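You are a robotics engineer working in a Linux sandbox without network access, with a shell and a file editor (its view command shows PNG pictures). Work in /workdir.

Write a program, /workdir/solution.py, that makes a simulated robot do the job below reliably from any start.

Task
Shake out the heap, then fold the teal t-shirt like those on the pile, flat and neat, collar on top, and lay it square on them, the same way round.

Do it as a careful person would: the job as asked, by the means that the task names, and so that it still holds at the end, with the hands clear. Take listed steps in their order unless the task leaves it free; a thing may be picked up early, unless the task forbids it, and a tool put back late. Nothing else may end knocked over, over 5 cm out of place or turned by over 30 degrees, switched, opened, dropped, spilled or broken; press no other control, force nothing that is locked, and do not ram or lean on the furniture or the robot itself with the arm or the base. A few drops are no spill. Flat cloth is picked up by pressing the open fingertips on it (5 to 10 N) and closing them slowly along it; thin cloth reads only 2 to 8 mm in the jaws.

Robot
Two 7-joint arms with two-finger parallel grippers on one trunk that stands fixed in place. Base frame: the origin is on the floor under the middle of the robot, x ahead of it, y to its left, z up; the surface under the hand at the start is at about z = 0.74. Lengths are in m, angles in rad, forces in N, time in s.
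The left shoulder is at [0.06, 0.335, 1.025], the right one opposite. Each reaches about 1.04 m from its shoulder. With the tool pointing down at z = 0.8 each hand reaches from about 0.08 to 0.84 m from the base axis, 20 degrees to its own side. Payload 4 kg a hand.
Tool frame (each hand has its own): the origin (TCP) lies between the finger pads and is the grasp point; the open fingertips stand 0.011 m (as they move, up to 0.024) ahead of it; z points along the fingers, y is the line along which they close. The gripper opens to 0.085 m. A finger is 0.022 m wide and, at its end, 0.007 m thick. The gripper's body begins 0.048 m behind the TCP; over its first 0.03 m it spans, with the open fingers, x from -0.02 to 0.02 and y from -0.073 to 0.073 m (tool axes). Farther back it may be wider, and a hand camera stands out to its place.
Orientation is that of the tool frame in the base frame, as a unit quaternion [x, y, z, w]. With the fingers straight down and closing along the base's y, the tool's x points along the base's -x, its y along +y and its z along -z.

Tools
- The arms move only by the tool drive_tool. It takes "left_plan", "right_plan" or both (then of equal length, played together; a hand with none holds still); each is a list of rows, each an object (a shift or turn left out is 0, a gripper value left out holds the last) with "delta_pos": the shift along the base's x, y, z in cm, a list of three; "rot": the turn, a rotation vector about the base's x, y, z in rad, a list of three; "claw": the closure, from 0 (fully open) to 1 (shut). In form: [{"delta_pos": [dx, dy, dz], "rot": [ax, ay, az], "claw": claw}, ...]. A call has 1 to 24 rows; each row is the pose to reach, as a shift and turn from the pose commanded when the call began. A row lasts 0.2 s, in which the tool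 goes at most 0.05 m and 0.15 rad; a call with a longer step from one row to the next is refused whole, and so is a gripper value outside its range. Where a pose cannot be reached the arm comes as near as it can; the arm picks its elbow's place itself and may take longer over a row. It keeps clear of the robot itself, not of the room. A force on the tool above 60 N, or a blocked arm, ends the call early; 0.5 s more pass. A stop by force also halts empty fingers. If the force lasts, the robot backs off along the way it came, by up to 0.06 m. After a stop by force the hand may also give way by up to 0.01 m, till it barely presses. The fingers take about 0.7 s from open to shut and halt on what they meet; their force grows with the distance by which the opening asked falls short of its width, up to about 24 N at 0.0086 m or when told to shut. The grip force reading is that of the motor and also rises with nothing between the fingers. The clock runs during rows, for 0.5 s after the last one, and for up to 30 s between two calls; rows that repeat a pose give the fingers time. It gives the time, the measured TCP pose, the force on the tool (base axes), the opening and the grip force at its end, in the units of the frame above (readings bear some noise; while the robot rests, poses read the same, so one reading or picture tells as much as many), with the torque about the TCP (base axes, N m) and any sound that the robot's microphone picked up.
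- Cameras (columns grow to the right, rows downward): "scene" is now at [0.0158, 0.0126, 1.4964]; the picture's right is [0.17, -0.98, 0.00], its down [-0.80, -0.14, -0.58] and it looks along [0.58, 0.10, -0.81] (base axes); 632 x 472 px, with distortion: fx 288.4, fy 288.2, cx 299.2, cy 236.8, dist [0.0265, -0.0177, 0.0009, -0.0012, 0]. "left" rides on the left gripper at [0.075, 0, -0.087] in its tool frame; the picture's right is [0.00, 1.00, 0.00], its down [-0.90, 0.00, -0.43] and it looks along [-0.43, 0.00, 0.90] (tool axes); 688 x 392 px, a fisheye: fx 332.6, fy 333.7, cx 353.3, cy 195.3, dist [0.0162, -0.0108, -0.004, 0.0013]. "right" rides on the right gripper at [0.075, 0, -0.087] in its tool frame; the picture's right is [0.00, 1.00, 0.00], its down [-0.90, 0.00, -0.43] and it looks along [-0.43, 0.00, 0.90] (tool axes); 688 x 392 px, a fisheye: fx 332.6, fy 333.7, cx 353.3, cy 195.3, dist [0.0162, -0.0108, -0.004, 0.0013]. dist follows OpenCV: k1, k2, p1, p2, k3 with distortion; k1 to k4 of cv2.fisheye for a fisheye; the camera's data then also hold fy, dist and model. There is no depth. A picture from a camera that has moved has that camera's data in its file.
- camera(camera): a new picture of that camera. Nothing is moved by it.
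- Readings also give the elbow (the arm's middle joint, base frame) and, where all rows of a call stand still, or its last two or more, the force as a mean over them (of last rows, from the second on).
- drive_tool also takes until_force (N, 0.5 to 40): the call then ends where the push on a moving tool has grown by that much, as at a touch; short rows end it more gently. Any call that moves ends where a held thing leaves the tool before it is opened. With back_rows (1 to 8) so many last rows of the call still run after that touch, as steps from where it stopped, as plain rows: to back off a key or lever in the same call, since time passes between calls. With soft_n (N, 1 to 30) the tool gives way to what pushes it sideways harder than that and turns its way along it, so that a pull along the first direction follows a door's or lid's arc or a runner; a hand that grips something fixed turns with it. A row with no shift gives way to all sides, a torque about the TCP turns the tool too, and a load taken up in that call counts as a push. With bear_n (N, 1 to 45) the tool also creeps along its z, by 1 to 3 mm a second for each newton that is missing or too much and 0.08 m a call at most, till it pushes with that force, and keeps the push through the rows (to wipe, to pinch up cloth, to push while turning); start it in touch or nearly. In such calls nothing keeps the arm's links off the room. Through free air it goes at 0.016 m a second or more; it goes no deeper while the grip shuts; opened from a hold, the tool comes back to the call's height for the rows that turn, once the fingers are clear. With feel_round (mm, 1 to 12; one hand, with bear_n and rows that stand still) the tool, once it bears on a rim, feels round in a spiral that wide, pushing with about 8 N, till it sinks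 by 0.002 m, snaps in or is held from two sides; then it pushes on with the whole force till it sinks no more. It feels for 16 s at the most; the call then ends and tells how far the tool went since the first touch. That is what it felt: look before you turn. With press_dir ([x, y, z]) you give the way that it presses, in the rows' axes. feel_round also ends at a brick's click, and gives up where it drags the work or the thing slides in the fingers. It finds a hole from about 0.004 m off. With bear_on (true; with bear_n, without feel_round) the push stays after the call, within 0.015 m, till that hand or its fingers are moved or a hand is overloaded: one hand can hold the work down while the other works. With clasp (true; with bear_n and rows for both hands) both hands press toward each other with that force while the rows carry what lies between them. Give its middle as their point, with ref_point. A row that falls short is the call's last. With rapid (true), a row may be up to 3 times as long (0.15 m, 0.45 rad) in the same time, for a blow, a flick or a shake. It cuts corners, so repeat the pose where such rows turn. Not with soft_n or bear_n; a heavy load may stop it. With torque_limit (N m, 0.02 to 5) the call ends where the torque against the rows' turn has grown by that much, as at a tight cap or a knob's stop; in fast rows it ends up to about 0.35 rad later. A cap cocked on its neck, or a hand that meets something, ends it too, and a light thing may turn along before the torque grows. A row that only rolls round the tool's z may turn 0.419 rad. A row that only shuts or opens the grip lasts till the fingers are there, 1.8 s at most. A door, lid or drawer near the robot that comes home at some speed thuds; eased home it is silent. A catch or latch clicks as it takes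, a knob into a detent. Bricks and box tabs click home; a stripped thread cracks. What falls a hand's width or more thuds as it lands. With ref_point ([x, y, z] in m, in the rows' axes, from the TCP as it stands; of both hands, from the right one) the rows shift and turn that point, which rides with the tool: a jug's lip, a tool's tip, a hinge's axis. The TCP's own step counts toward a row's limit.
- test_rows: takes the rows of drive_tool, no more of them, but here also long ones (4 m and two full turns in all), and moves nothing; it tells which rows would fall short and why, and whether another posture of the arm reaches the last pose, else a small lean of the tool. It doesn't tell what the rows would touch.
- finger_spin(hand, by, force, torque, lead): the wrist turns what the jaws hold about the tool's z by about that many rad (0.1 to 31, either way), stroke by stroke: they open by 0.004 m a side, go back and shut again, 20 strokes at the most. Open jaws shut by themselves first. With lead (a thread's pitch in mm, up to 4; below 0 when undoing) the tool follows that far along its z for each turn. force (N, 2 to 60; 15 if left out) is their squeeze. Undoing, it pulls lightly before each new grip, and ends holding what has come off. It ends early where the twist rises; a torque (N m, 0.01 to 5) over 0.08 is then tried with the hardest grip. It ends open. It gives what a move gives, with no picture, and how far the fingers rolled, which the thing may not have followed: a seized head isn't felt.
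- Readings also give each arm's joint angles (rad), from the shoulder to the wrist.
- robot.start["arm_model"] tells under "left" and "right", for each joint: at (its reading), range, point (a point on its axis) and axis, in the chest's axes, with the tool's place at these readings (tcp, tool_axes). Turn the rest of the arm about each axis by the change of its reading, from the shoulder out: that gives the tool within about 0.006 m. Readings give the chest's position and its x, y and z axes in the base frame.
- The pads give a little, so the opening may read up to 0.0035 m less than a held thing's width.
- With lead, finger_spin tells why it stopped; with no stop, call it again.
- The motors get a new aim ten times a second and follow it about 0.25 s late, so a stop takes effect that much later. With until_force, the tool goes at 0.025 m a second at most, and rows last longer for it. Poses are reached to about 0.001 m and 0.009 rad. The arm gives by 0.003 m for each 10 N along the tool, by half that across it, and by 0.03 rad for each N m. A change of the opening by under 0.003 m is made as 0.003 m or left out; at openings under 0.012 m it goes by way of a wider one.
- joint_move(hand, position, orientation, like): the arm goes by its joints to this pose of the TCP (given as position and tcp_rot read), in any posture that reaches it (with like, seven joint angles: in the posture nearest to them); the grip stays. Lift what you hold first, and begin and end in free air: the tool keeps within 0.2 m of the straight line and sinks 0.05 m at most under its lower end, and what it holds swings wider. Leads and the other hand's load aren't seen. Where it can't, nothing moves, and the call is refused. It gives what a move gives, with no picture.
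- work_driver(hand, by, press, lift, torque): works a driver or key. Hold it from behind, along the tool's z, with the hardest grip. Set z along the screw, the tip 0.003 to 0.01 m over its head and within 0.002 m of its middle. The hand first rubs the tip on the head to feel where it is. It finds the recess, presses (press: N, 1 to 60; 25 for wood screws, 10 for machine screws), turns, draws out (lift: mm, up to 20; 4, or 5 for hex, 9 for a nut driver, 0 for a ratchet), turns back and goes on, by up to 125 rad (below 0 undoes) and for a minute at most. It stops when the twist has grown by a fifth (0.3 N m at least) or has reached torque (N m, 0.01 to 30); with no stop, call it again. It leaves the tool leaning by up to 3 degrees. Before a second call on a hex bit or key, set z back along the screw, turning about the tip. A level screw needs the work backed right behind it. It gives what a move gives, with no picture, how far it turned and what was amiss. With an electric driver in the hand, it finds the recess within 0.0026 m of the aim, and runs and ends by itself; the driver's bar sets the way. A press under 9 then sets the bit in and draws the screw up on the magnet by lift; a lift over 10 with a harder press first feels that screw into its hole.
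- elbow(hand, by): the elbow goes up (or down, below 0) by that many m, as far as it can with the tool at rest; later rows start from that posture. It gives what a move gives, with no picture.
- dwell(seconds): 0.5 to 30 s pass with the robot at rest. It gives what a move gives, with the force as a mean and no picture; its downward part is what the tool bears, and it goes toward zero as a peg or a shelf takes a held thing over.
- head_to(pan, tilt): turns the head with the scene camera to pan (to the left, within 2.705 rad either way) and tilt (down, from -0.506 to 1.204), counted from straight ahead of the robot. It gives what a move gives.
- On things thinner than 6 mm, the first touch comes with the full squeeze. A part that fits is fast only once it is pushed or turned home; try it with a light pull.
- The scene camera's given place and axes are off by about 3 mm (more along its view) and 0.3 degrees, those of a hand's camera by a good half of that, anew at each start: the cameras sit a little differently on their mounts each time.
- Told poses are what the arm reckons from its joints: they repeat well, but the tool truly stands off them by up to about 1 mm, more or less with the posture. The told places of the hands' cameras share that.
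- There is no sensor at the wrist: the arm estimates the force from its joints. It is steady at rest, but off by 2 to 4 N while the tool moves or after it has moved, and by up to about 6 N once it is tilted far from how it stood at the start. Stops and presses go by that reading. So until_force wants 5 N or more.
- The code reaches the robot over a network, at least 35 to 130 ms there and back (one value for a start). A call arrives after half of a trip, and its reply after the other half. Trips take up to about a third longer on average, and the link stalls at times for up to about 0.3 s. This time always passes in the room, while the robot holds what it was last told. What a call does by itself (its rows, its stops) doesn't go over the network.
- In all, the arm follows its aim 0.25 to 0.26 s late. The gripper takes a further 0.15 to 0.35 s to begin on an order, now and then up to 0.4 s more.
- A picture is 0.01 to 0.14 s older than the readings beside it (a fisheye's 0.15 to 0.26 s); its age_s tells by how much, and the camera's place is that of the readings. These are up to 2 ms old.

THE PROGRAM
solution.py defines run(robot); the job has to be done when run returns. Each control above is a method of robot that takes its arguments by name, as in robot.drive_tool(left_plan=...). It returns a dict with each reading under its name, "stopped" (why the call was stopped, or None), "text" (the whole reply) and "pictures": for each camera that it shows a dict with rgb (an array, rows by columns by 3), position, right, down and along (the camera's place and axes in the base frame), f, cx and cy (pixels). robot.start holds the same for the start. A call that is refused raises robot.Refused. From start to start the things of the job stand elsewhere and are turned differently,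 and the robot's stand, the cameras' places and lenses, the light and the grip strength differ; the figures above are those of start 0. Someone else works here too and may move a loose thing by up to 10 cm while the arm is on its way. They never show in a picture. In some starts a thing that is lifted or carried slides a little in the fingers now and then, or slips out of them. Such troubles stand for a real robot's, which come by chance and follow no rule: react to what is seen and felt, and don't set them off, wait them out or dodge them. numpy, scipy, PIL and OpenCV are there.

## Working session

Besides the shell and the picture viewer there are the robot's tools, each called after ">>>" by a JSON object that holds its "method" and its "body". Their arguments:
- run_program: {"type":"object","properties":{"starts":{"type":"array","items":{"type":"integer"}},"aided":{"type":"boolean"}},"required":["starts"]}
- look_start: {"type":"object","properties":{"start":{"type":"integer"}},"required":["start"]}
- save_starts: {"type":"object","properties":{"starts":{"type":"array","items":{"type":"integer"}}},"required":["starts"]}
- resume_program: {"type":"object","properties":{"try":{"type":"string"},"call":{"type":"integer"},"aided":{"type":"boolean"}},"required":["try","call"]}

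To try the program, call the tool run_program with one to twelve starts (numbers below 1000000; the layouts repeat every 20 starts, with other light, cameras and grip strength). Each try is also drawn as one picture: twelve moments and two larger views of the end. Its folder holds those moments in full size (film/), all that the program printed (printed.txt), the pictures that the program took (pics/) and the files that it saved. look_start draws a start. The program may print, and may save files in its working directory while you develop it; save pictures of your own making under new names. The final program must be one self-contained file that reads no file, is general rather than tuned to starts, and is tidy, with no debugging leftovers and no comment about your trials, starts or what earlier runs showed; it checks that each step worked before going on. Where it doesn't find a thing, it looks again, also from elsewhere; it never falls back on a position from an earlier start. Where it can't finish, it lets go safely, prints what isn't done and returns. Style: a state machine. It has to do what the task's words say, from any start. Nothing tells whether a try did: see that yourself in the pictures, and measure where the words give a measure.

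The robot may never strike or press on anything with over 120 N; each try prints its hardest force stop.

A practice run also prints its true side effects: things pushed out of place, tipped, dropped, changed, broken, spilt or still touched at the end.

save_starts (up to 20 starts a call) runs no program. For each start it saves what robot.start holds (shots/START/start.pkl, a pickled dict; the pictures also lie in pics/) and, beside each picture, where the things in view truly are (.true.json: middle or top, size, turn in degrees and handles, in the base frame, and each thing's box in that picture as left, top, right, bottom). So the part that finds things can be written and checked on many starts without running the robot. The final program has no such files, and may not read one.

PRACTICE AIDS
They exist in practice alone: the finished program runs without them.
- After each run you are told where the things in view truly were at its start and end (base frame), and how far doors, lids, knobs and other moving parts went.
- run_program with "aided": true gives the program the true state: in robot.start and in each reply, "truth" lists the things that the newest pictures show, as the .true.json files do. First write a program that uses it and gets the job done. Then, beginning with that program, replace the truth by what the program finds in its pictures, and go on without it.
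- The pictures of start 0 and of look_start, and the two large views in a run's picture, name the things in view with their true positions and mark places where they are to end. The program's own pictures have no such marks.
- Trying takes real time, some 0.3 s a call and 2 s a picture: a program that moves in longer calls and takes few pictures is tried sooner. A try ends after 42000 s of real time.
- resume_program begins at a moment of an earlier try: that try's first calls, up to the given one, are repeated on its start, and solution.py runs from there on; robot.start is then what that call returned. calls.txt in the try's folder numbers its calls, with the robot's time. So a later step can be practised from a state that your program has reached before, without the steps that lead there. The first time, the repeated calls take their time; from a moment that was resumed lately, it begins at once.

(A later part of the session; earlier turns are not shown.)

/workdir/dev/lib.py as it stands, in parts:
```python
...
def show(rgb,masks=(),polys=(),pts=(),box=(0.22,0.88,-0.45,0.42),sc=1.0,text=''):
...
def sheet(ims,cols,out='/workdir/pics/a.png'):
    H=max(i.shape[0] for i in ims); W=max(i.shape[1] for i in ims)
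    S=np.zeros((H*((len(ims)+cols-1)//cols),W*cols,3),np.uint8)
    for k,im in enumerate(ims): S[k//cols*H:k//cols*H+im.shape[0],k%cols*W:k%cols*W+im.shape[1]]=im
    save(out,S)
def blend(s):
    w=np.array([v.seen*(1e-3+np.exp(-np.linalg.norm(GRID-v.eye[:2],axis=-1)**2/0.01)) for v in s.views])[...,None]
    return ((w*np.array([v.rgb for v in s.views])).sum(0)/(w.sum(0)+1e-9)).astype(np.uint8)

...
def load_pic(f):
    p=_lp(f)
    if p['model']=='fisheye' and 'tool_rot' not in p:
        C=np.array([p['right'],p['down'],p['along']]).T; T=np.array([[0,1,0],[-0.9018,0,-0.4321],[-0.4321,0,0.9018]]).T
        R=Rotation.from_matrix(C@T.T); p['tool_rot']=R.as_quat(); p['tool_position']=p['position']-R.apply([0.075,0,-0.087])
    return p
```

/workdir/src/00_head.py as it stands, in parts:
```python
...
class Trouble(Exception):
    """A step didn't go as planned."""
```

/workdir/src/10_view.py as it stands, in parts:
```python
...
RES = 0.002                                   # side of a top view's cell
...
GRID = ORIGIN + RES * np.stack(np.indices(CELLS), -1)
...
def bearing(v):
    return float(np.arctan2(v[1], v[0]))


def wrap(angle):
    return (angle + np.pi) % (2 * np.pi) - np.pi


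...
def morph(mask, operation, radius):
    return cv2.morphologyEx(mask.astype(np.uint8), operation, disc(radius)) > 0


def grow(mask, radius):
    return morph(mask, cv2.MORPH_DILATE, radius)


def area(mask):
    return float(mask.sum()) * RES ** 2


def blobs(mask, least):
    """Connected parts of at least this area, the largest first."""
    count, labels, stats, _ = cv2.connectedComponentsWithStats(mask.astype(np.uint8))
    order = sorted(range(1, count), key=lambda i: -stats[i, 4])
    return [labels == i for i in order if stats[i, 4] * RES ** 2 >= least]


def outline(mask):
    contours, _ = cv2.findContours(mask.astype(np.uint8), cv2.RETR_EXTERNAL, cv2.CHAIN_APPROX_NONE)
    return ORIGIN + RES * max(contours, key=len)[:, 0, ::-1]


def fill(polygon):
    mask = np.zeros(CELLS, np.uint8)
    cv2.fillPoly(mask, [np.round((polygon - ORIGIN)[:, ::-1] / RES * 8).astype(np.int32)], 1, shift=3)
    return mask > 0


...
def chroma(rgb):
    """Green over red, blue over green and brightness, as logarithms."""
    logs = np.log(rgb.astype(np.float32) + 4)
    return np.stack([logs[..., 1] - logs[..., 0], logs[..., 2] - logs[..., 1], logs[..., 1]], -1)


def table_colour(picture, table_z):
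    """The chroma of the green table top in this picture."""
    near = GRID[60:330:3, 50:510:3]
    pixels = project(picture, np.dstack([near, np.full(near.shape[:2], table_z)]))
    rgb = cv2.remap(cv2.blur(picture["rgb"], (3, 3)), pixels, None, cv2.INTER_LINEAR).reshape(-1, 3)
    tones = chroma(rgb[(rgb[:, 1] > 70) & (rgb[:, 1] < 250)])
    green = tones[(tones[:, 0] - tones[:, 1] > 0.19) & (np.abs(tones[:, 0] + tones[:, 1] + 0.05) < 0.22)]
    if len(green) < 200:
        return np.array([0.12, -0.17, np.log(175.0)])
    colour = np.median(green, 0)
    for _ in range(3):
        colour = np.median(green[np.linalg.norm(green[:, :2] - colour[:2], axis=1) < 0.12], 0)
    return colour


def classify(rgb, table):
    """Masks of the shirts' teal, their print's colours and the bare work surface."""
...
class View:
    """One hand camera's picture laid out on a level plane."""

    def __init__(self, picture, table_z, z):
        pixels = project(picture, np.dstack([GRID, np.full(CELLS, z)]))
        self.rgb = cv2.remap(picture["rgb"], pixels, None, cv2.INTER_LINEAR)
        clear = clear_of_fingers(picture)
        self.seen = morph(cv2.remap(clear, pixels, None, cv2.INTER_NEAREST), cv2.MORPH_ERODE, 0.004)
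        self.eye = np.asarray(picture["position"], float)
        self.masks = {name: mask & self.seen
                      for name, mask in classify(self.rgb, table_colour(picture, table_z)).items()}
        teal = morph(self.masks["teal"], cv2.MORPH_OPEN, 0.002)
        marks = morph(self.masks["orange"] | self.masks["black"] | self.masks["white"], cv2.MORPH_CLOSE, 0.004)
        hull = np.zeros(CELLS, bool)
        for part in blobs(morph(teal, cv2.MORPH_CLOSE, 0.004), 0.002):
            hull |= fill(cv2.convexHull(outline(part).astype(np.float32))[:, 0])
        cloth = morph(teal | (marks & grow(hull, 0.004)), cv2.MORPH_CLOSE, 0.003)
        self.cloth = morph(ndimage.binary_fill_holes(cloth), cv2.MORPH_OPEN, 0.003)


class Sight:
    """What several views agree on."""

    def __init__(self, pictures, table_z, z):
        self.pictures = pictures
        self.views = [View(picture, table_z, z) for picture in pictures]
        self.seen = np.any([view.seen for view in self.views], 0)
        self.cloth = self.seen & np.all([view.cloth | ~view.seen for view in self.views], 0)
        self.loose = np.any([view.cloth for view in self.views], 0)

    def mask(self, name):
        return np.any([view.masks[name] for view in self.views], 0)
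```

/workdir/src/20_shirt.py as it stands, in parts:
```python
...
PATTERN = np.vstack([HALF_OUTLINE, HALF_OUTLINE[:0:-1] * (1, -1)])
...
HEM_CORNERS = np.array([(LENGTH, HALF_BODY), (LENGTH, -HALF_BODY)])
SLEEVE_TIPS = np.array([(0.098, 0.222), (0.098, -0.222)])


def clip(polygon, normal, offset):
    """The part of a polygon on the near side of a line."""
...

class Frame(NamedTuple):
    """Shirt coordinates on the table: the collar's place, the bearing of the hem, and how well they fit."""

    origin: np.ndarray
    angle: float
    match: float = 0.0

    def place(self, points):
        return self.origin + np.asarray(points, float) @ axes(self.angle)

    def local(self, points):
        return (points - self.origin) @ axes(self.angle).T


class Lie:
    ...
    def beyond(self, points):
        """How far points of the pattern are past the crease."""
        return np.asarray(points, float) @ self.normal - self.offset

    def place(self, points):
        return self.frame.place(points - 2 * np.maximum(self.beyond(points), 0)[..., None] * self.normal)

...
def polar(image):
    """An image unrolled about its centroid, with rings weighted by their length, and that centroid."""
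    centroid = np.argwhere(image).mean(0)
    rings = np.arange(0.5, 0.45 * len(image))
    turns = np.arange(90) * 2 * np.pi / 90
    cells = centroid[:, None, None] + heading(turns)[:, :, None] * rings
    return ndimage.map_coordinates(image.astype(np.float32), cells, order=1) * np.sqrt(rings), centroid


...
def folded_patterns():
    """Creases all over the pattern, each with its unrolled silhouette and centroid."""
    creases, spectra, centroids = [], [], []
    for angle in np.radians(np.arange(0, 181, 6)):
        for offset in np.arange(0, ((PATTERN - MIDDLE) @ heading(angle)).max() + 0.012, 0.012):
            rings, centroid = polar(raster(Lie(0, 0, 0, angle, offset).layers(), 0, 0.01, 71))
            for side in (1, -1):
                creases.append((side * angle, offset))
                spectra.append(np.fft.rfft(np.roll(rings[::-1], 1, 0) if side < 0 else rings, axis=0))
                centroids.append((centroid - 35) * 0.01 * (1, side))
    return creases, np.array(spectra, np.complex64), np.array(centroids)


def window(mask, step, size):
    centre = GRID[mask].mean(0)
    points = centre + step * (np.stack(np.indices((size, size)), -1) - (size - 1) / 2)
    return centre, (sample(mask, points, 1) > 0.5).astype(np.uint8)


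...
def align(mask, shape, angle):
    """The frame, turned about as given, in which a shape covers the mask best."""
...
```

View /workdir/pics/a.png

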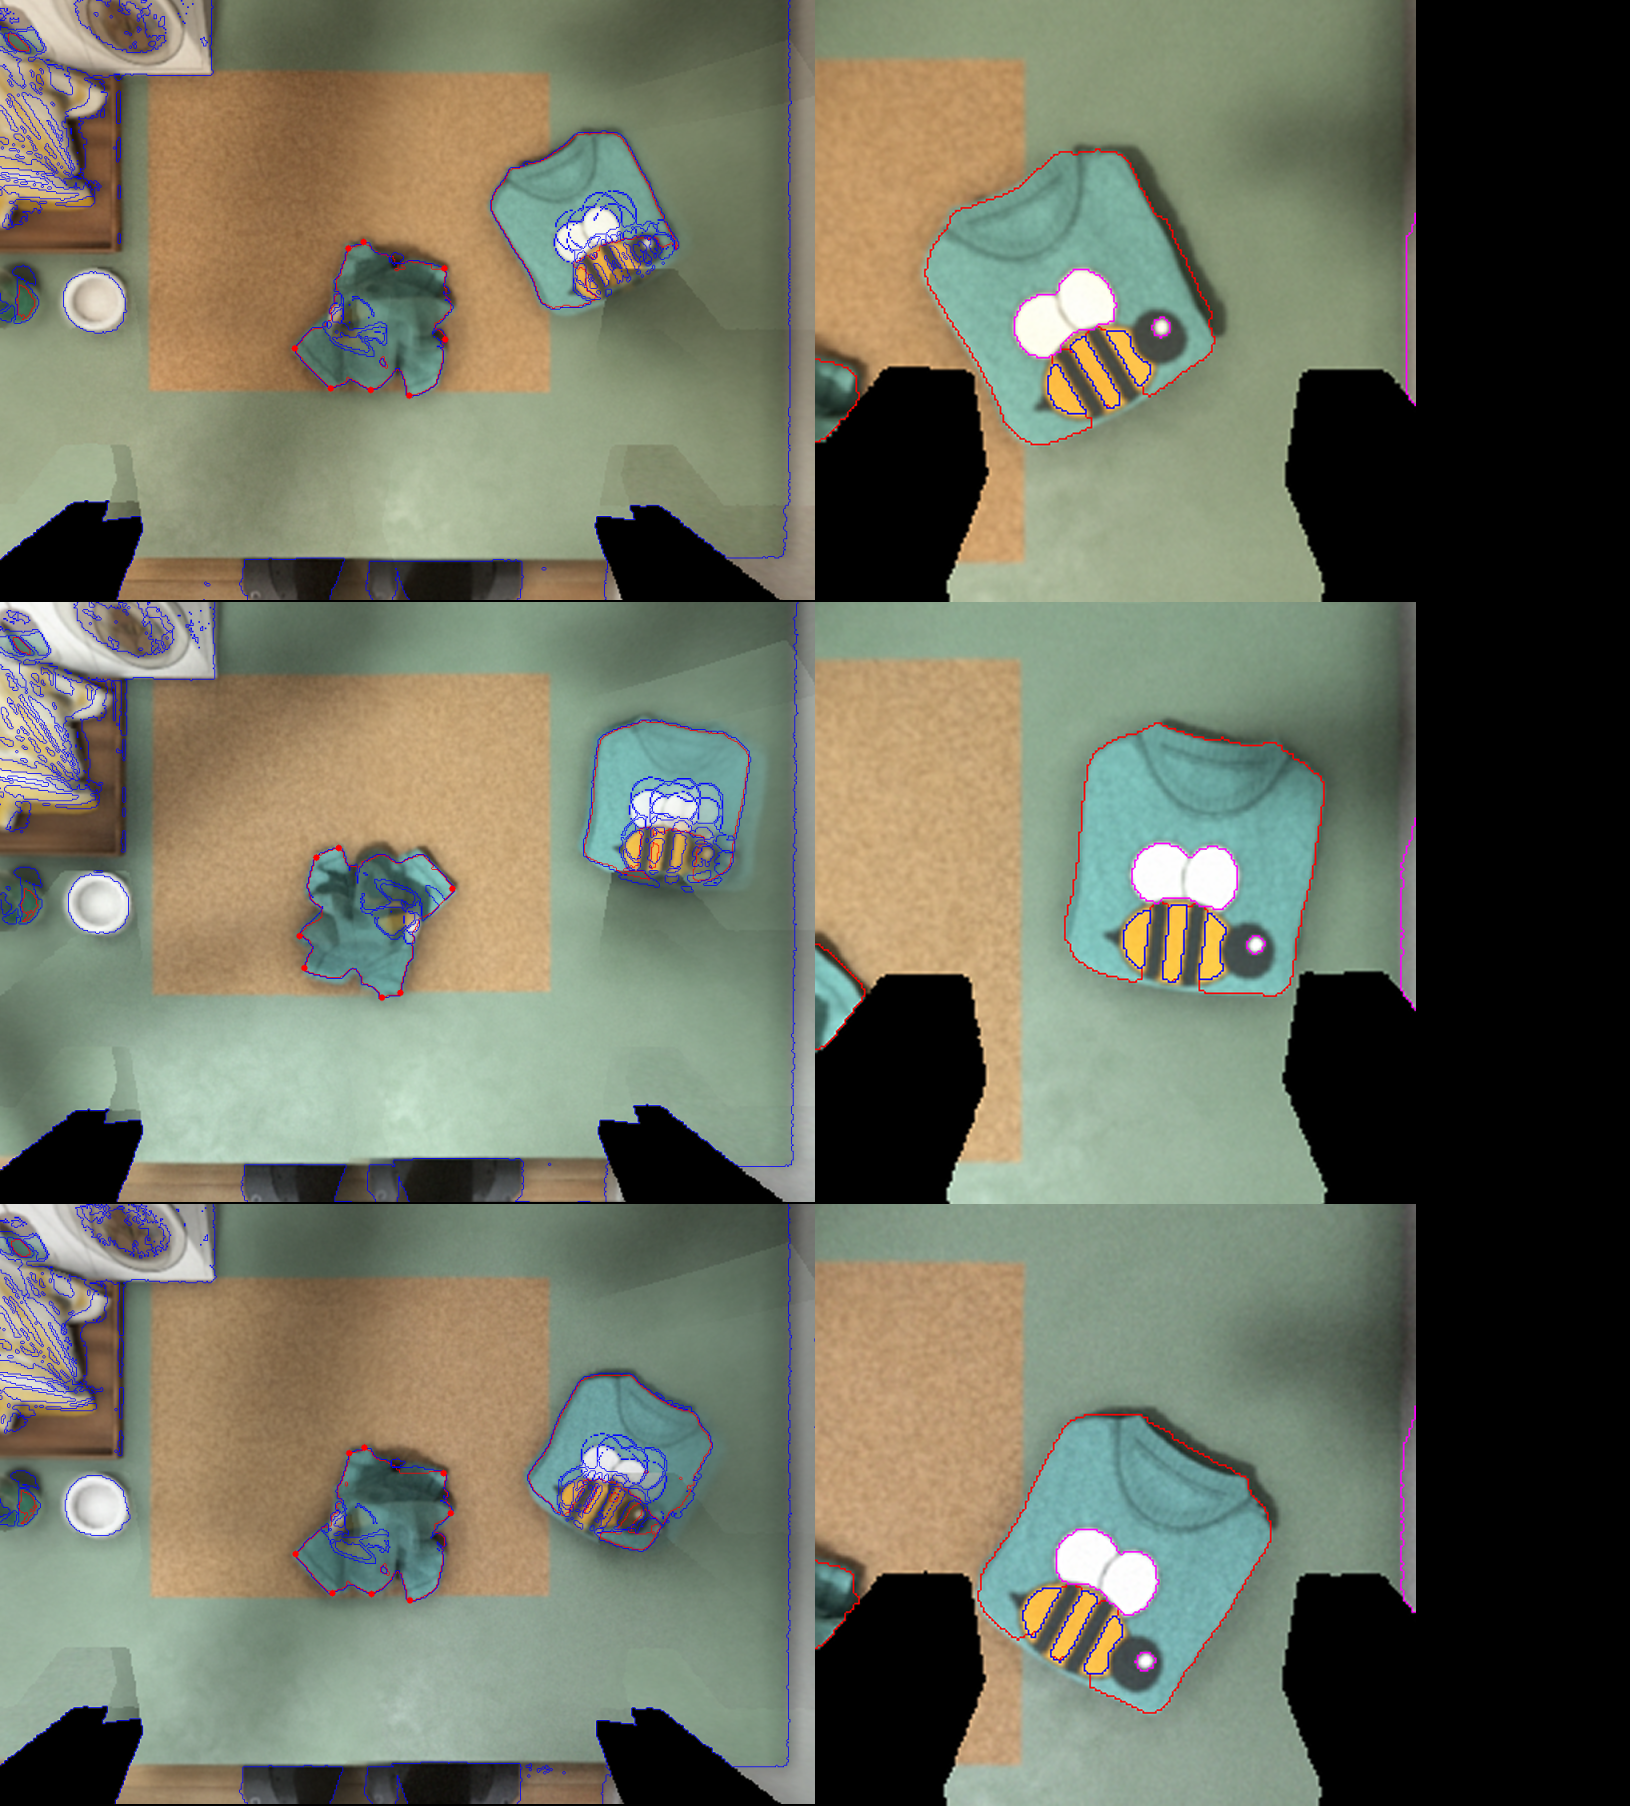

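```bash
cd /workdir && python3 - <<'E'
s=open('src/10_view.py').read()
s=s.replace('''def table_colour(picture, table_z):''','''def table_colour(picture):''').replace('np.full(near.shape[:2], table_z)','np.full(near.shape[:2], TABLE_Z)')
s=s.replace('def __init__(self, picture, table_z, z):','def __init__(self, picture, z):').replace('table_colour(picture, table_z)).items()}','table_colour(picture)).items()}')
s=s.replace('''        self.masks = {name: mask & self.seen
                      for name, mask in classify(self.rgb, table_colour(picture)).items()}''','''        self.masks = {name: mask & self.seen for name, mask in classify(self.rgb, table_colour(picture)).items()}''')
s=s.replace('''self.masks["white"], cv2.MORPH_CLOSE, 0.004)''','''self.masks["white"], cv2.MORPH_CLOSE, 0.008)''')
s=s[:s.index('class Sight:')]+'''class Sight:
    """What several views agree on."""

    def __init__(self, pictures, z):
        self.pictures = pictures
        self.views = [View(picture, z) for picture in pictures]
        self.seen = np.any([view.seen for view in self.views], 0)
        self.cloth = morph(self.everywhere([view.cloth for view in self.views]), cv2.MORPH_CLOSE, 0.003)

    def everywhere(self, masks):
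        return self.seen & np.all([mask | ~view.seen for mask, view in zip(masks, self.views)], 0)

    def anywhere(self, name):
        return np.any([view.masks[name] for view in self.views], 0)


'''
s=s.replace('''def outline(mask):''','''def centroid(mask):
    return GRID[mask].mean(0)


def outline(mask):''')
open('src/10_view.py','w').write(s)
s=open('src/20_shirt.py').read()
s=s.replace('GRID[mask].mean(0)','centroid(mask)').replace('''    centroid = np.argwhere(image).mean(0)''','''    middle = np.argwhere(image).mean(0)''').replace('cells = centroid[:, None, None]','cells = middle[:, None, None]').replace('* np.sqrt(rings), centroid','* np.sqrt(rings), middle').replace('rings, centroid = polar','rings, middle = polar').replace('centroids.append((centroid - 35)','centroids.append((middle - 35)')
s=s.replace('''SLEEVE_TIPS = np.array([(0.098, 0.222), (0.098, -0.222)])
''','''SLEEVE_TIPS = np.array([(0.098, 0.222), (0.098, -0.222)])
PRINT_BODY = np.array([0.158, 0.0])
''')
s=s.replace('''class Frame(NamedTuple):''','''def folded_shape(left=1.0, right=1.0, length=1.0):
    """The pattern's outline when all is folded in that lies farther out than this."""
    shape = PATTERN
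    for normal, offset in (((0, 1), left), ((0, -1), right), ((1, 0), length)):
        shape = clip(shape, np.array(normal), offset)
    return shape


class Frame(NamedTuple):''')
s+='''

def face_up(sight, mask, lie):
    """Whether the part of the shirt short of its crease lies with the print up."""
    shown = area(sight.anywhere("orange") & mask & (np.linalg.norm(GRID - lie.place(PRINT_BODY), axis=-1) < 0.06))
    return (shown > 0.0005) != (lie.beyond(PRINT_BODY) > 0)


def edge(mask, frame, way, low, high):
    """How far the silhouette reaches along an axis of the frame, in the band between two values of the other."""
    points = frame.local(GRID[mask])
    across = points @ np.abs(way)[::-1]
    reaches = [np.max(points[band] @ way) for start in np.arange(low, high, 0.004)
               if (band := (across >= start) & (across < start + 0.004)).any()]
    if not reaches:
        raise Trouble("the shirt isn't where it was expected")
    return float(np.median(reaches)) + RES / 4


'''
open('src/20_shirt.py','w').write(s)
E
cat > src/25_pile.py <<'E'
# ---------------------------------------------------------------- the pile

class Pile(NamedTuple):
    """The top shirt of the pile: its frame, size and height."""

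    frame: Frame
    width: float
    length: float
    top: float

    def shape(self):
        return folded_shape(self.width / 2, self.width / 2, self.length)

    def footprint(self):
        return fill(self.frame.place(self.shape()))

    def middle(self):
        return self.frame.place((self.length / 2, 0))


def print_height(pictures, near, z):
    """The height at which the views of the print near a place come together, or None."""
    rays, spots = [], []
    for view in Sight(pictures, z).views:
        wings = view.masks["white"] & view.cloth & (np.linalg.norm(GRID - near, axis=-1) < 0.11)
        if area(wings) > 0.001 and not (grow(wings, 0.008) & ~view.seen).any():
            spots.append(centroid(wings))
            rays.append((view.eye[:2] - spots[-1]) / (view.eye[2] - z))
    if len(rays) < 2:
        return None
    rays, spots = rays - np.mean(rays, 0), spots - np.mean(spots, 0)
    return z - (rays * spots).sum() / (rays * rays).sum()


def folded_shirts(sight, z):
    """The neatly folded shirts in sight that lie print up, the best match first."""
    found = []
    for part in blobs(sight.cloth, 0.02):
        body, wings = sight.anywhere("orange") & part, sight.anywhere("white") & part
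        if area(body) > 0.0008 and area(wings) > 0.001 and area(part) < 0.06:
            frame = align(part, folded_shape(0.09, 0.09, 0.2), bearing(centroid(body) - centroid(wings)))
            left, right = (edge(part, frame, (0, side), 0.05, 0.15) for side in (1, -1))
            end = edge(part, frame, (1, 0), -0.05, 0.05)
            if frame.match > 0.85:
                frame = frame._replace(origin=frame.place((0, (left - right) / 2)))
                found.append(Pile(frame, left + right, end, z))
    return sorted(found, key=lambda pile: -pile.frame.match)


E
cat > /tmp/t1.py <<'E'
exec(open('/workdir/dev/lib.py').read())
import json,time
T=json.load(open('/workdir/dev/piles.json'))
ims=[]
for st in (6,17,18):
    F=sorted(glob.glob(f'/workdir/runs/006_start{st}/pics/*t.png'))[2:]; P=[load_pic(f) for f in F]
    t0=time.time()
    p=folded_shirts(Sight(P[:4],0.77),0.77); print(len(p),p[0],time.time()-t0)
    z=print_height(P,p[0].middle(),0.77); print('z',z)
    s=Sight(P[4:],z); p=folded_shirts(s,z)[0]
    print(p, p.middle(), np.degrees(wrap(p.frame.angle-np.pi)), T[str(st)][:2], np.degrees(T[str(st)][2]))
    print('body',p.frame.local(centroid(s.anywhere('orange')&s.cloth&p.footprint())),'wings',p.frame.local(centroid(s.anywhere('white')&p.footprint())))
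    ims.append(show(blend(s),[s.cloth],polys=[p.frame.place(p.shape())],box=(0.45,0.88,-0.48,-0.05),sc=1.2))
sheet(ims,3)
E
python3 /tmp/t1.py
```

```text
Traceback (most recent call last):
  File "/tmp/t1.py", line 8, in <module>
    p=folded_shirts(Sight(P[:4],0.77),0.77); print(len(p),p[0],time.time()-t0)
                                                          ~^^^
IndexError: list index out of range
```

View /workdir/pics/a.png

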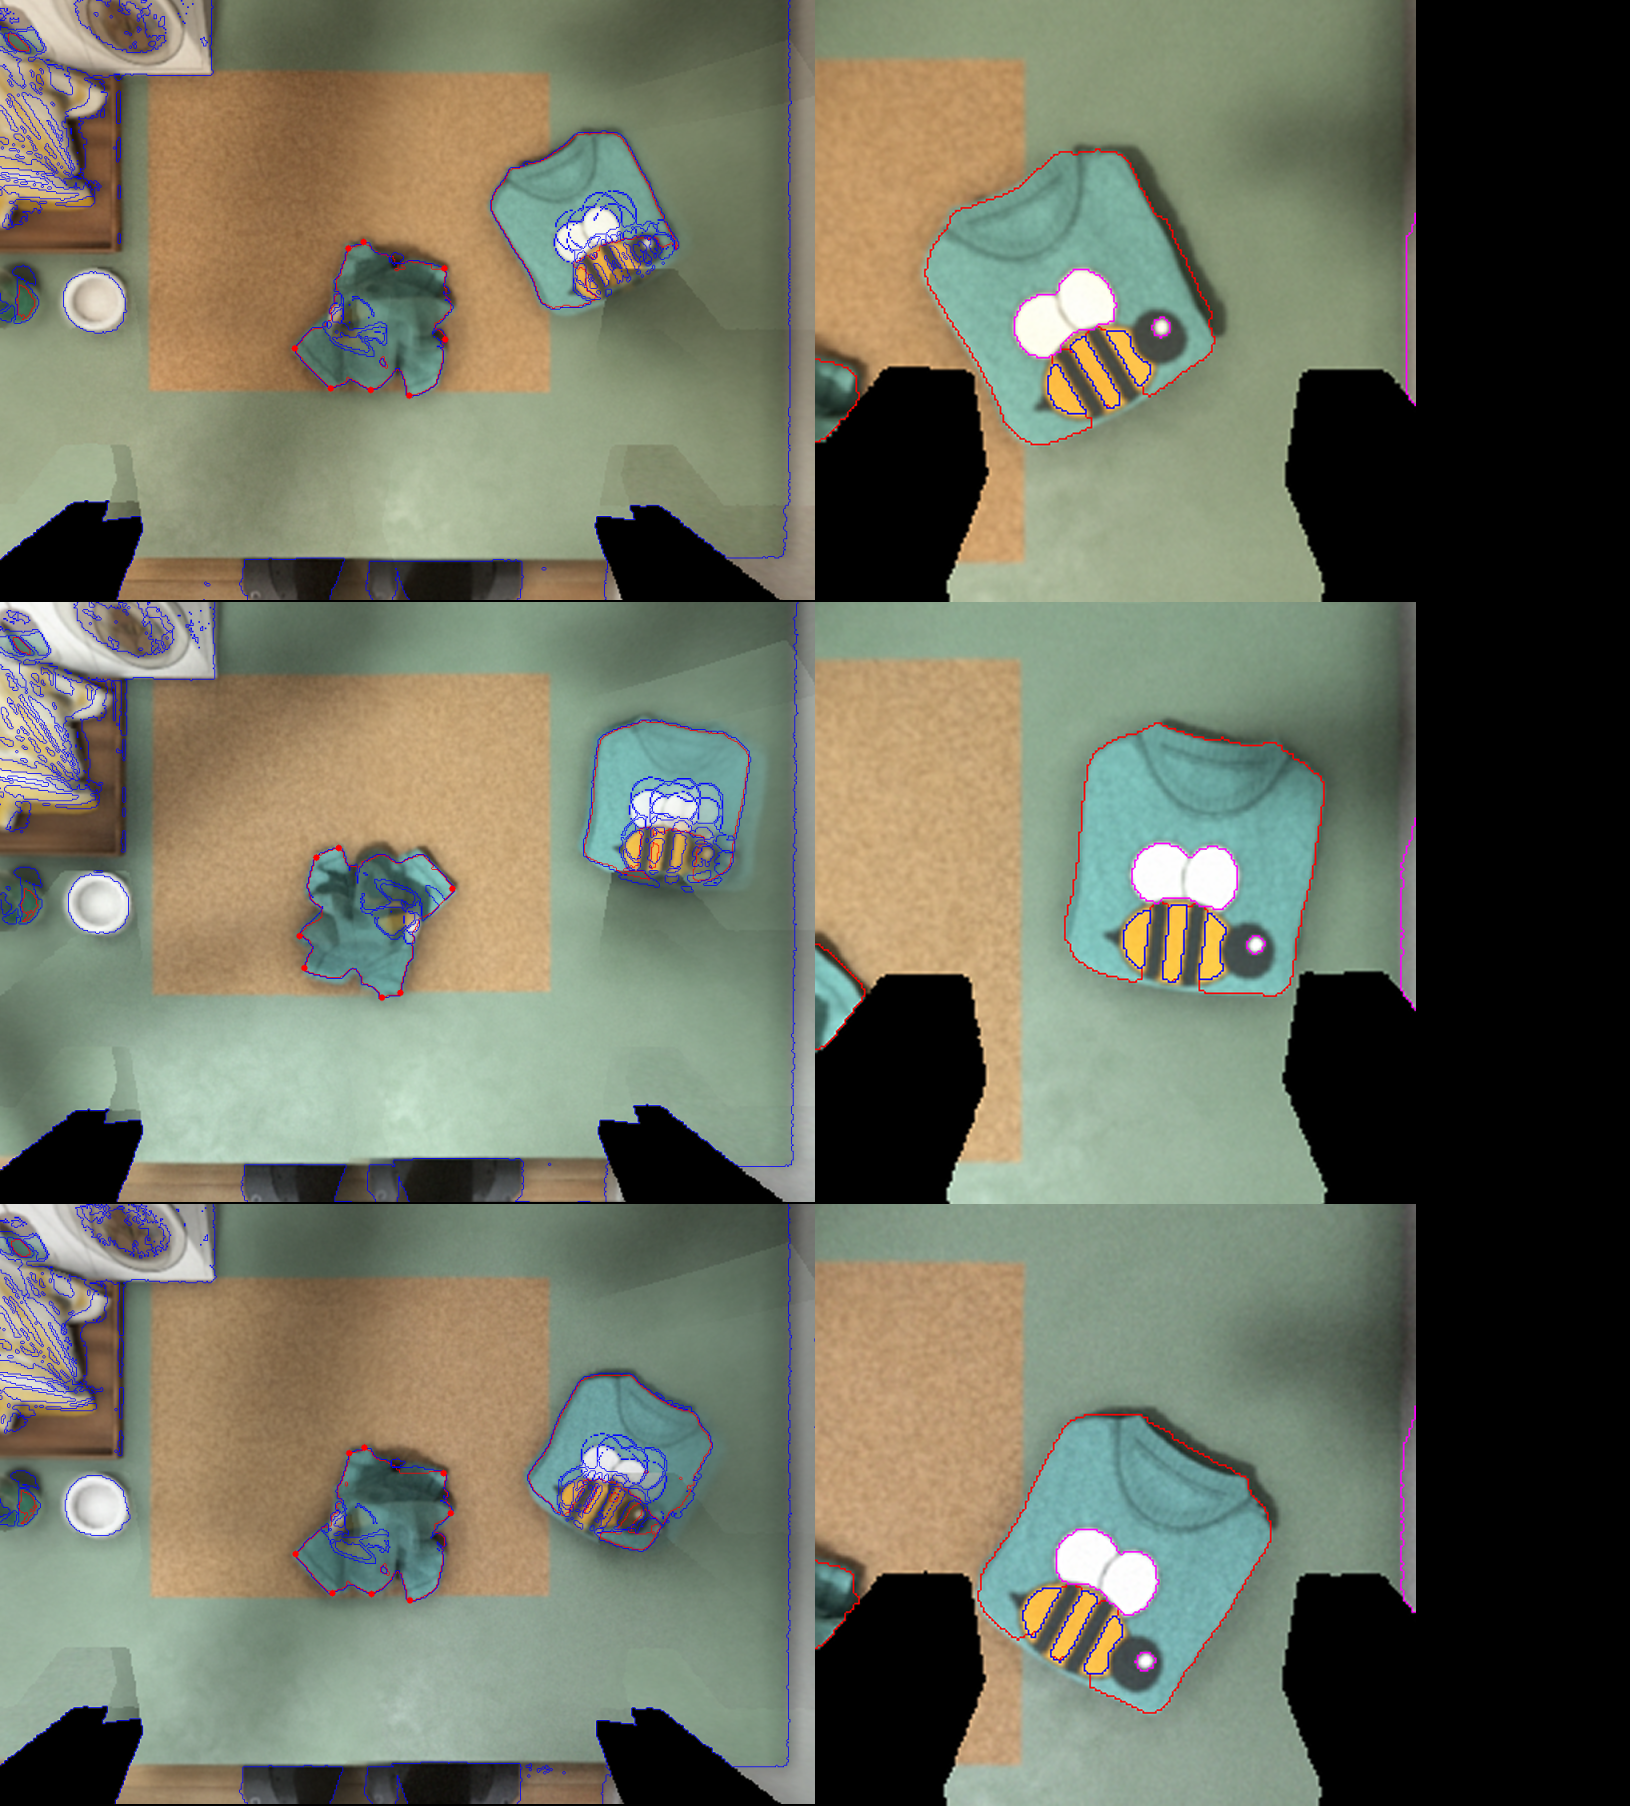

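```bash
cd /workdir && cat > /tmp/t2.py <<'E'
exec(open('/workdir/dev/lib.py').read())
for st in (6,17,18):
    F=sorted(glob.glob(f'/workdir/runs/006_start{st}/pics/*t.png'))[2:]; P=[load_pic(f) for f in F]
    for s in (Sight(P[:4],0.77),Sight(P[4:],0.781)):
      for part in blobs(s.cloth,0.015):
        body, wings = s.anywhere("orange") & part, s.anywhere("white") & part
        fr=align(part, folded_shape(0.09, 0.09, 0.2), bearing(centroid(body) - centroid(wings))) if body.any() and wings.any() else None
        print(st,centroid(part),area(part),area(body),area(wings),fr, [area(v.cloth&grow(part,0.02)) for v in s.views])
E
python3 /tmp/t2.py
```

```text
6 [ 0.678 -0.218] 0.026355999999999997 0.0006799999999999999 0.003784 Frame(origin=array([ 0.756, -0.178]), angle=np.float64(-2.6850632141424584), match=np.float64(0.7488431876606684)) [0.03358, 0.030543999999999998, 0.030647999999999998, 0.029391999999999998]
6 [0.544 0.022] 0.020524 0.000692 0.000144 Frame(origin=array([0.605, 0.102]), angle=np.float64(-2.253757701701609), match=np.float64(0.5876715876715877)) [0.024076, 0.023455999999999998, 0.013583999999999999, 0.017664]
6 [ 0.669 -0.233] 0.028371999999999998 0.0018239999999999999 0.003012 Frame(origin=array([ 0.756, -0.186]), angle=np.float64(-2.6783695020383895), match=np.float64(0.8137254901960784)) [0.028371999999999998]
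17 [ 0.699 -0.321] 0.02882 0.0017239999999999998 0.0046559999999999995 Frame(origin=array([ 0.789, -0.338]), angle=np.float64(2.96388458741868), match=np.float64(0.8109275730622618)) [0.036576, 0.031276, 0.033284, 0.03182]
17 [0.554 0.037] 0.020176 0.000808 0.00045999999999999996 Frame(origin=array([ 0.501, -0.053]), angle=np.float64(1.0484773843827977), match=np.float64(0.5738505008990495)) [0.023212, 0.023223999999999998, 0.015583999999999999, 0.0153]
17 [ 0.693 -0.322] 0.029168 0.001964 0.0029479999999999997 Frame(origin=array([ 0.796, -0.34 ]), angle=np.float64(3.0099583968840244), match=np.float64(0.8329048843187661)) [0.029168]
17 [0.587 0.032] 0.015519999999999999 0.000512 0.0 None [0.015519999999999999]
18 [ 0.629 -0.271] 0.027472 0.001576 0.0038079999999999998 Frame(origin=array([ 0.711, -0.326]), angle=np.float64(2.577390656761353), match=np.float64(0.7842483324781939)) [0.03388, 0.030959999999999998, 0.02922, 0.022808]
18 [0.543 0.021] 0.020596 0.0008439999999999999 0.000212 Frame(origin=array([0.587, 0.111]), angle=np.float64(-2.0462509815679426), match=np.float64(0.5861803236578473)) [0.024135999999999998, 0.023592, 0.012888, 0.017512]
18 [ 0.628 -0.274] 0.028551999999999998 0.0018239999999999999 0.002996 Frame(origin=array([ 0.716, -0.332]), angle=np.float64(2.5445279647362593), match=np.float64(0.8181349819680577)) [0.028551999999999998]
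```

```bash
cd /workdir && cat > /tmp/t2.py <<'E'
exec(open('/workdir/dev/lib.py').read())
import json
T=json.load(open('/workdir/dev/piles.json')); ims=[]
for st in (6,17):
    F=sorted(glob.glob(f'/workdir/runs/006_start{st}/pics/*t.png'))[2:]; P=[load_pic(f) for f in F]
    x,y,a=T[str(st)]; fr=Frame(np.array([x,y]),a); R=fr.place(np.array([(1,1),(1,-1),(-1,-1),(-1,1)])*(0.0995,0.09))
    print(print_height(P,np.array([x,y]),0.77))
    for p in (P[4],P[1],P[2]):
        s=Sight([p],0.781); ims.append(show(blend(s),[s.cloth],polys=[R],box=(x-0.14,x+0.14,y-0.14,y+0.14),sc=1.8))
        q=fr.local(GRID[blobs(s.cloth&grow(fill(R),0.03),0.01)[0]]); print(q.min(0),q.max(0))
sheet(ims,3)
E
python3 /tmp/t2.py
```

```text
0.7756458111830268
[-0.095 -0.093] [0.09  0.078]
[-0.101 -0.082] [0.087 0.098]
[-0.083 -0.08 ] [0.11  0.108]
0.7862296164990712
[-0.094 -0.083] [0.093 0.089]
[-0.108 -0.083] [0.089 0.098]
[-0.099 -0.086] [0.089 0.115]
```

View /workdir/pics/a.png

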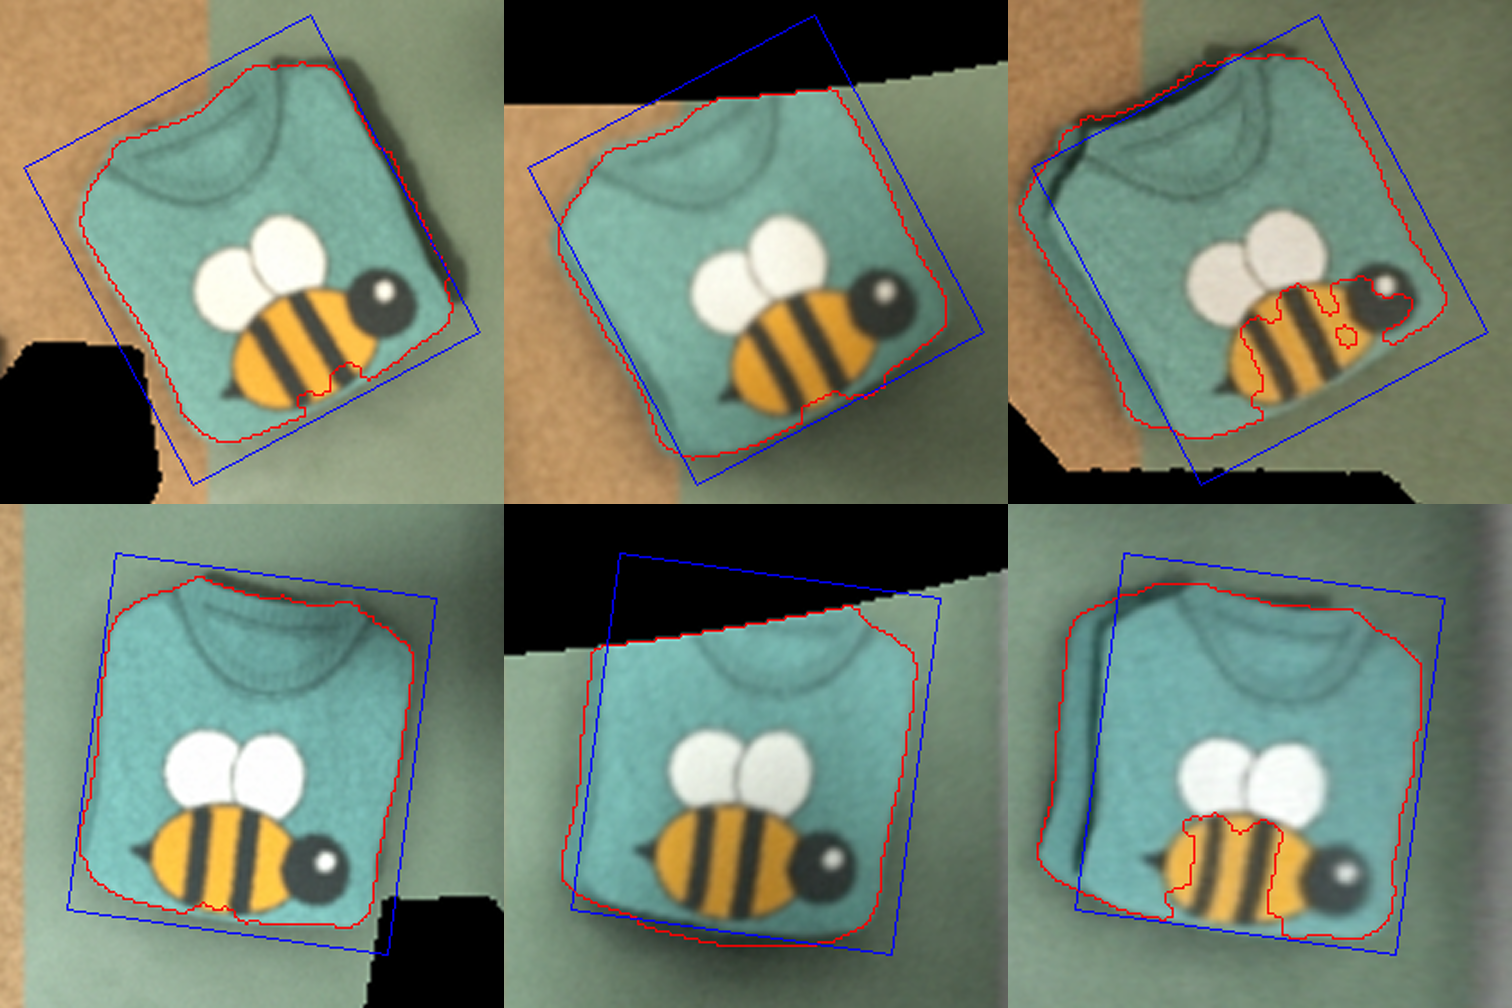

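```bash
cd /workdir && cat > /tmp/t2.py <<'E'
exec(open('/workdir/dev/lib.py').read())
import json
T=json.load(open('/workdir/dev/piles.json'))
def stats(p,st,tag):
    x,y,a=T[str(st)]; fr=Frame(np.array([x,y]),a)
    v=View(p,0.781); c=chroma(cv2.GaussianBlur(v.rgb,(0,0),0.7))-table_colour(p)
    L=fr.local(GRID); body=(np.hypot((L[...,0]+0.062)/0.028,(L[...,1]-0.012)/0.038)<1)&v.seen
    if body.sum()<500: return
    o=body&(c[...,2]>np.percentile(c[body][:,2],65))
    v2=View(p,TABLE_Z); c2=chroma(cv2.GaussianBlur(v2.rgb,(0,0),0.7))-table_colour(p)
    cork=(GRID[...,0]>0.47)&(GRID[...,0]<0.8)&(GRID[...,1]>0.16)&(GRID[...,1]<0.28)&v2.seen
    if cork.sum()<50: return
    print(tag,'orange',np.median(c[o],0),np.percentile(c[o][:,1],90).round(2),'cork',np.median(c2[cork],0),np.percentile(c2[cork][:,1],[0.2,2]),'table',table_colour(p))
for st in (6,17,18):
    for f in sorted(glob.glob(f'/workdir/runs/006_start{st}/pics/*t.png'))[2:]: stats(load_pic(f),st,f[-20:])
for st in T:
    for h in ('left','right'): stats(load_pic(f'/workdir/shots/{st}/pics/000_{h}.png'),st,st+h)
E
python3 /tmp/t2.py
```

```text
t6/pics/027_left.png orange [-0.398 -0.652 -0.028] -0.52 cork [-0.331 -0.171 -0.007] [-0.216 -0.205] table [ 0.054 -0.227  4.963]
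6/pics/028_right.png orange [-0.42  -0.844 -0.053] -0.65 cork [-0.328 -0.176 -0.044] [-0.215 -0.203] table [ 0.085 -0.198  5.1  ]
t6/pics/030_left.png orange [-0.347 -0.579  0.211] -0.48 cork [-0.339 -0.181 -0.095] [-0.23  -0.216] table [ 0.054 -0.232  4.883]
6/pics/031_right.png orange [-0.367 -0.717  0.133] -0.65 cork [-0.331 -0.189 -0.16 ] [-0.221 -0.213] table [ 0.082 -0.197  5.088]
6/pics/034_right.png orange [-0.372 -0.748  0.178] -0.64 cork [-0.331 -0.18  -0.113] [-0.217 -0.204] table [ 0.082 -0.206  5.069]
17/pics/027_left.png orange [-0.393 -0.545 -0.096] 0.06 cork [-0.338 -0.17  -0.084] [-0.211 -0.2  ] table [ 0.153 -0.129  5.159]
7/pics/028_right.png orange [-0.437 -0.802 -0.19 ] -0.58 cork [-0.335 -0.175 -0.081] [-0.213 -0.203] table [ 0.152 -0.136  5.187]
17/pics/031_left.png orange [-0.386 -0.579  0.17 ] -0.48 cork [-0.335 -0.17   0.006] [-0.221 -0.207] table [ 0.152 -0.125  5.056]
7/pics/032_right.png orange [-0.379 -0.824  0.104] -0.74 cork [-0.33  -0.179 -0.091] [-0.221 -0.209] table [ 0.148 -0.13   5.209]
7/pics/034_right.png orange [-0.383 -0.858  0.098] -0.78 cork [-0.327 -0.178 -0.022] [-0.223 -0.212] table [ 0.148 -0.126  5.215]
18/pics/027_left.png orange [-0.416 -0.681 -0.07 ] 0.02 cork [-0.334 -0.165 -0.006] [-0.201 -0.192] table [ 0.151 -0.128  5.094]
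8/pics/028_right.png orange [-0.436 -0.833 -0.061] -0.61 cork [-0.335 -0.169  0.   ] [-0.207 -0.197] table [ 0.132 -0.106  5.03 ]
18/pics/030_left.png orange [-0.387 -0.654  0.211] -0.57 cork [-0.345 -0.176 -0.125] [-0.212 -0.202] table [ 0.153 -0.133  4.977]
8/pics/031_right.png orange [-0.397 -0.782  0.185] -0.69 cork [-0.339 -0.179 -0.092] [-0.22  -0.208] table [ 0.131 -0.106  4.997]
8/pics/034_right.png orange [-0.402 -0.798  0.236] -0.72 cork [-0.342 -0.172 -0.074] [-0.215 -0.201] table [ 0.133 -0.113  5.037]
0left orange [-0.385 -0.552  0.006] -0.43 cork [-0.355 -0.19  -0.306] [-0.236 -0.222] table [ 0.154 -0.165  5.118]
0right orange [-0.425 -0.848  0.   ] -0.67 cork [-0.353 -0.189 -0.315] [-0.237 -0.223] table [ 0.095 -0.199  5.069]
2left orange [-0.354 -0.392  0.14 ] 0.04 cork [-0.36  -0.181 -0.35 ] [-0.229 -0.215] table [ 0.149 -0.166  5.112]
2right orange [-0.423 -0.785  0.121] 0.06 cork [-0.355 -0.18  -0.269] [-0.249 -0.233] table [ 0.107 -0.198  4.942]
3left orange [-0.377 -0.47  -0.013] 0.06 cork [-0.338 -0.173 -0.054] [-0.208 -0.2  ] table [ 0.058 -0.216  5.024]
5left orange [-0.358 -0.383 -0.026] -0.17 cork [-0.347 -0.186 -0.139] [-0.236 -0.226] table [ 0.137 -0.158  5.037]
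5right orange [-0.431 -0.822 -0.046] 0.07 cork [-0.334 -0.173 -0.106] [-0.239 -0.223] table [ 0.14  -0.147  5.187]
6left orange [-0.366 -0.46  -0.055] -0.05 cork [-0.348 -0.184 -0.274] [-0.256 -0.236] table [ 0.057 -0.227  5.118]
6right orange [-0.419 -0.783 -0.11 ] 0.09 cork [-0.329 -0.178 -0.068] [-0.225 -0.212] table [ 0.086 -0.198  5.204]
9left orange [-0.342 -0.389 -0.085] 0.09 cork [-0.331 -0.18  -0.079] [-0.251 -0.238] table [ 0.069 -0.219  5.147]
9right orange [-0.402 -0.722 -0.1  ] 0.1 cork [-0.324 -0.169 -0.023] [-0.221 -0.209] table [ 0.065 -0.212  5.187]
10left orange [-0.363 -0.519  0.053] -0.38 cork [-0.337 -0.184 -0.164] [-0.221 -0.212] table [ 0.1   -0.18   5.106]
10right orange [-0.4   -0.754  0.051] -0.61 cork [-0.334 -0.186 -0.132] [-0.229 -0.216] table [ 0.117 -0.181  5.037]
11left orange [-0.394 -0.628 -0.028] -0.42 cork [-0.337 -0.177 -0.109] [-0.241 -0.227] table [ 0.083 -0.229  5.215]
11right orange [-0.426 -0.856 -0.096] 0.07 cork [-0.329 -0.171 -0.084] [-0.24  -0.221] table [ 0.078 -0.198  5.159]
12left orange [-0.371 -0.481  0.125] -0.35 cork [-0.36  -0.182 -0.302] [-0.229 -0.216] table [ 0.144 -0.142  5.106]
12right orange [-0.385 -0.802  0.142] -0.61 cork [-0.343 -0.18  -0.111] [-0.217 -0.206] table [ 0.136 -0.158  5.142]
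13left orange [-0.335 -0.398  0.058] 0.03 cork [-0.347 -0.189 -0.265] [-0.229 -0.219] table [ 0.099 -0.205  5.17 ]
13right orange [-0.403 -0.761  0.006] -0.5 cork [-0.331 -0.182 -0.177] [-0.228 -0.216] table [ 0.139 -0.159  5.187]
14left orange [-0.272 -0.247 -0.105] 0.09 cork [-0.333 -0.175 -0.152] [-0.235 -0.223] table [ 0.124 -0.155  5.252]
14right orange [-0.424 -0.8   -0.089] 0.08 cork [-0.326 -0.166 -0.032] [-0.228 -0.215] table [ 0.089 -0.174  5.236]
15left orange [-0.42  -0.507 -0.275] -0.4 cork [-0.354 -0.174 -0.111] [-0.237 -0.218] table [ 0.143 -0.213  4.89 ]
16left orange [-0.369 -0.437 -0.026] -0.34 cork [-0.346 -0.186 -0.202] [-0.249 -0.226] table [ 0.157 -0.237  5.03 ]
16right orange [-0.42  -0.813 -0.012] -0.62 cork [-0.346 -0.183 -0.22 ] [-0.229 -0.218] table [ 0.063 -0.264  5.088]
17left orange [-0.368 -0.399 -0.262] 0.05 cork [-0.336 -0.175 -0.215] [-0.234 -0.218] table [ 0.152 -0.124  5.252]
18left orange [-0.339 -0.459  0.231] -0.06 cork [-0.359 -0.188 -0.335] [-0.236 -0.225] table [ 0.153 -0.132  5.063]
18right orange [-0.401 -0.792  0.15 ] -0.64 cork [-0.354 -0.187 -0.316] [-0.247 -0.231] table [ 0.132 -0.108  5.043]
19left orange [-0.381 -0.463 -0.006] -0.3 cork [-0.358 -0.185 -0.201] [-0.224 -0.215] table [ 0.127 -0.164  5.106]
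19right orange [-0.433 -0.845 -0.047] -0.67 cork [-0.344 -0.194 -0.209] [-0.245 -0.231] table [ 0.151 -0.141  5.037]
```

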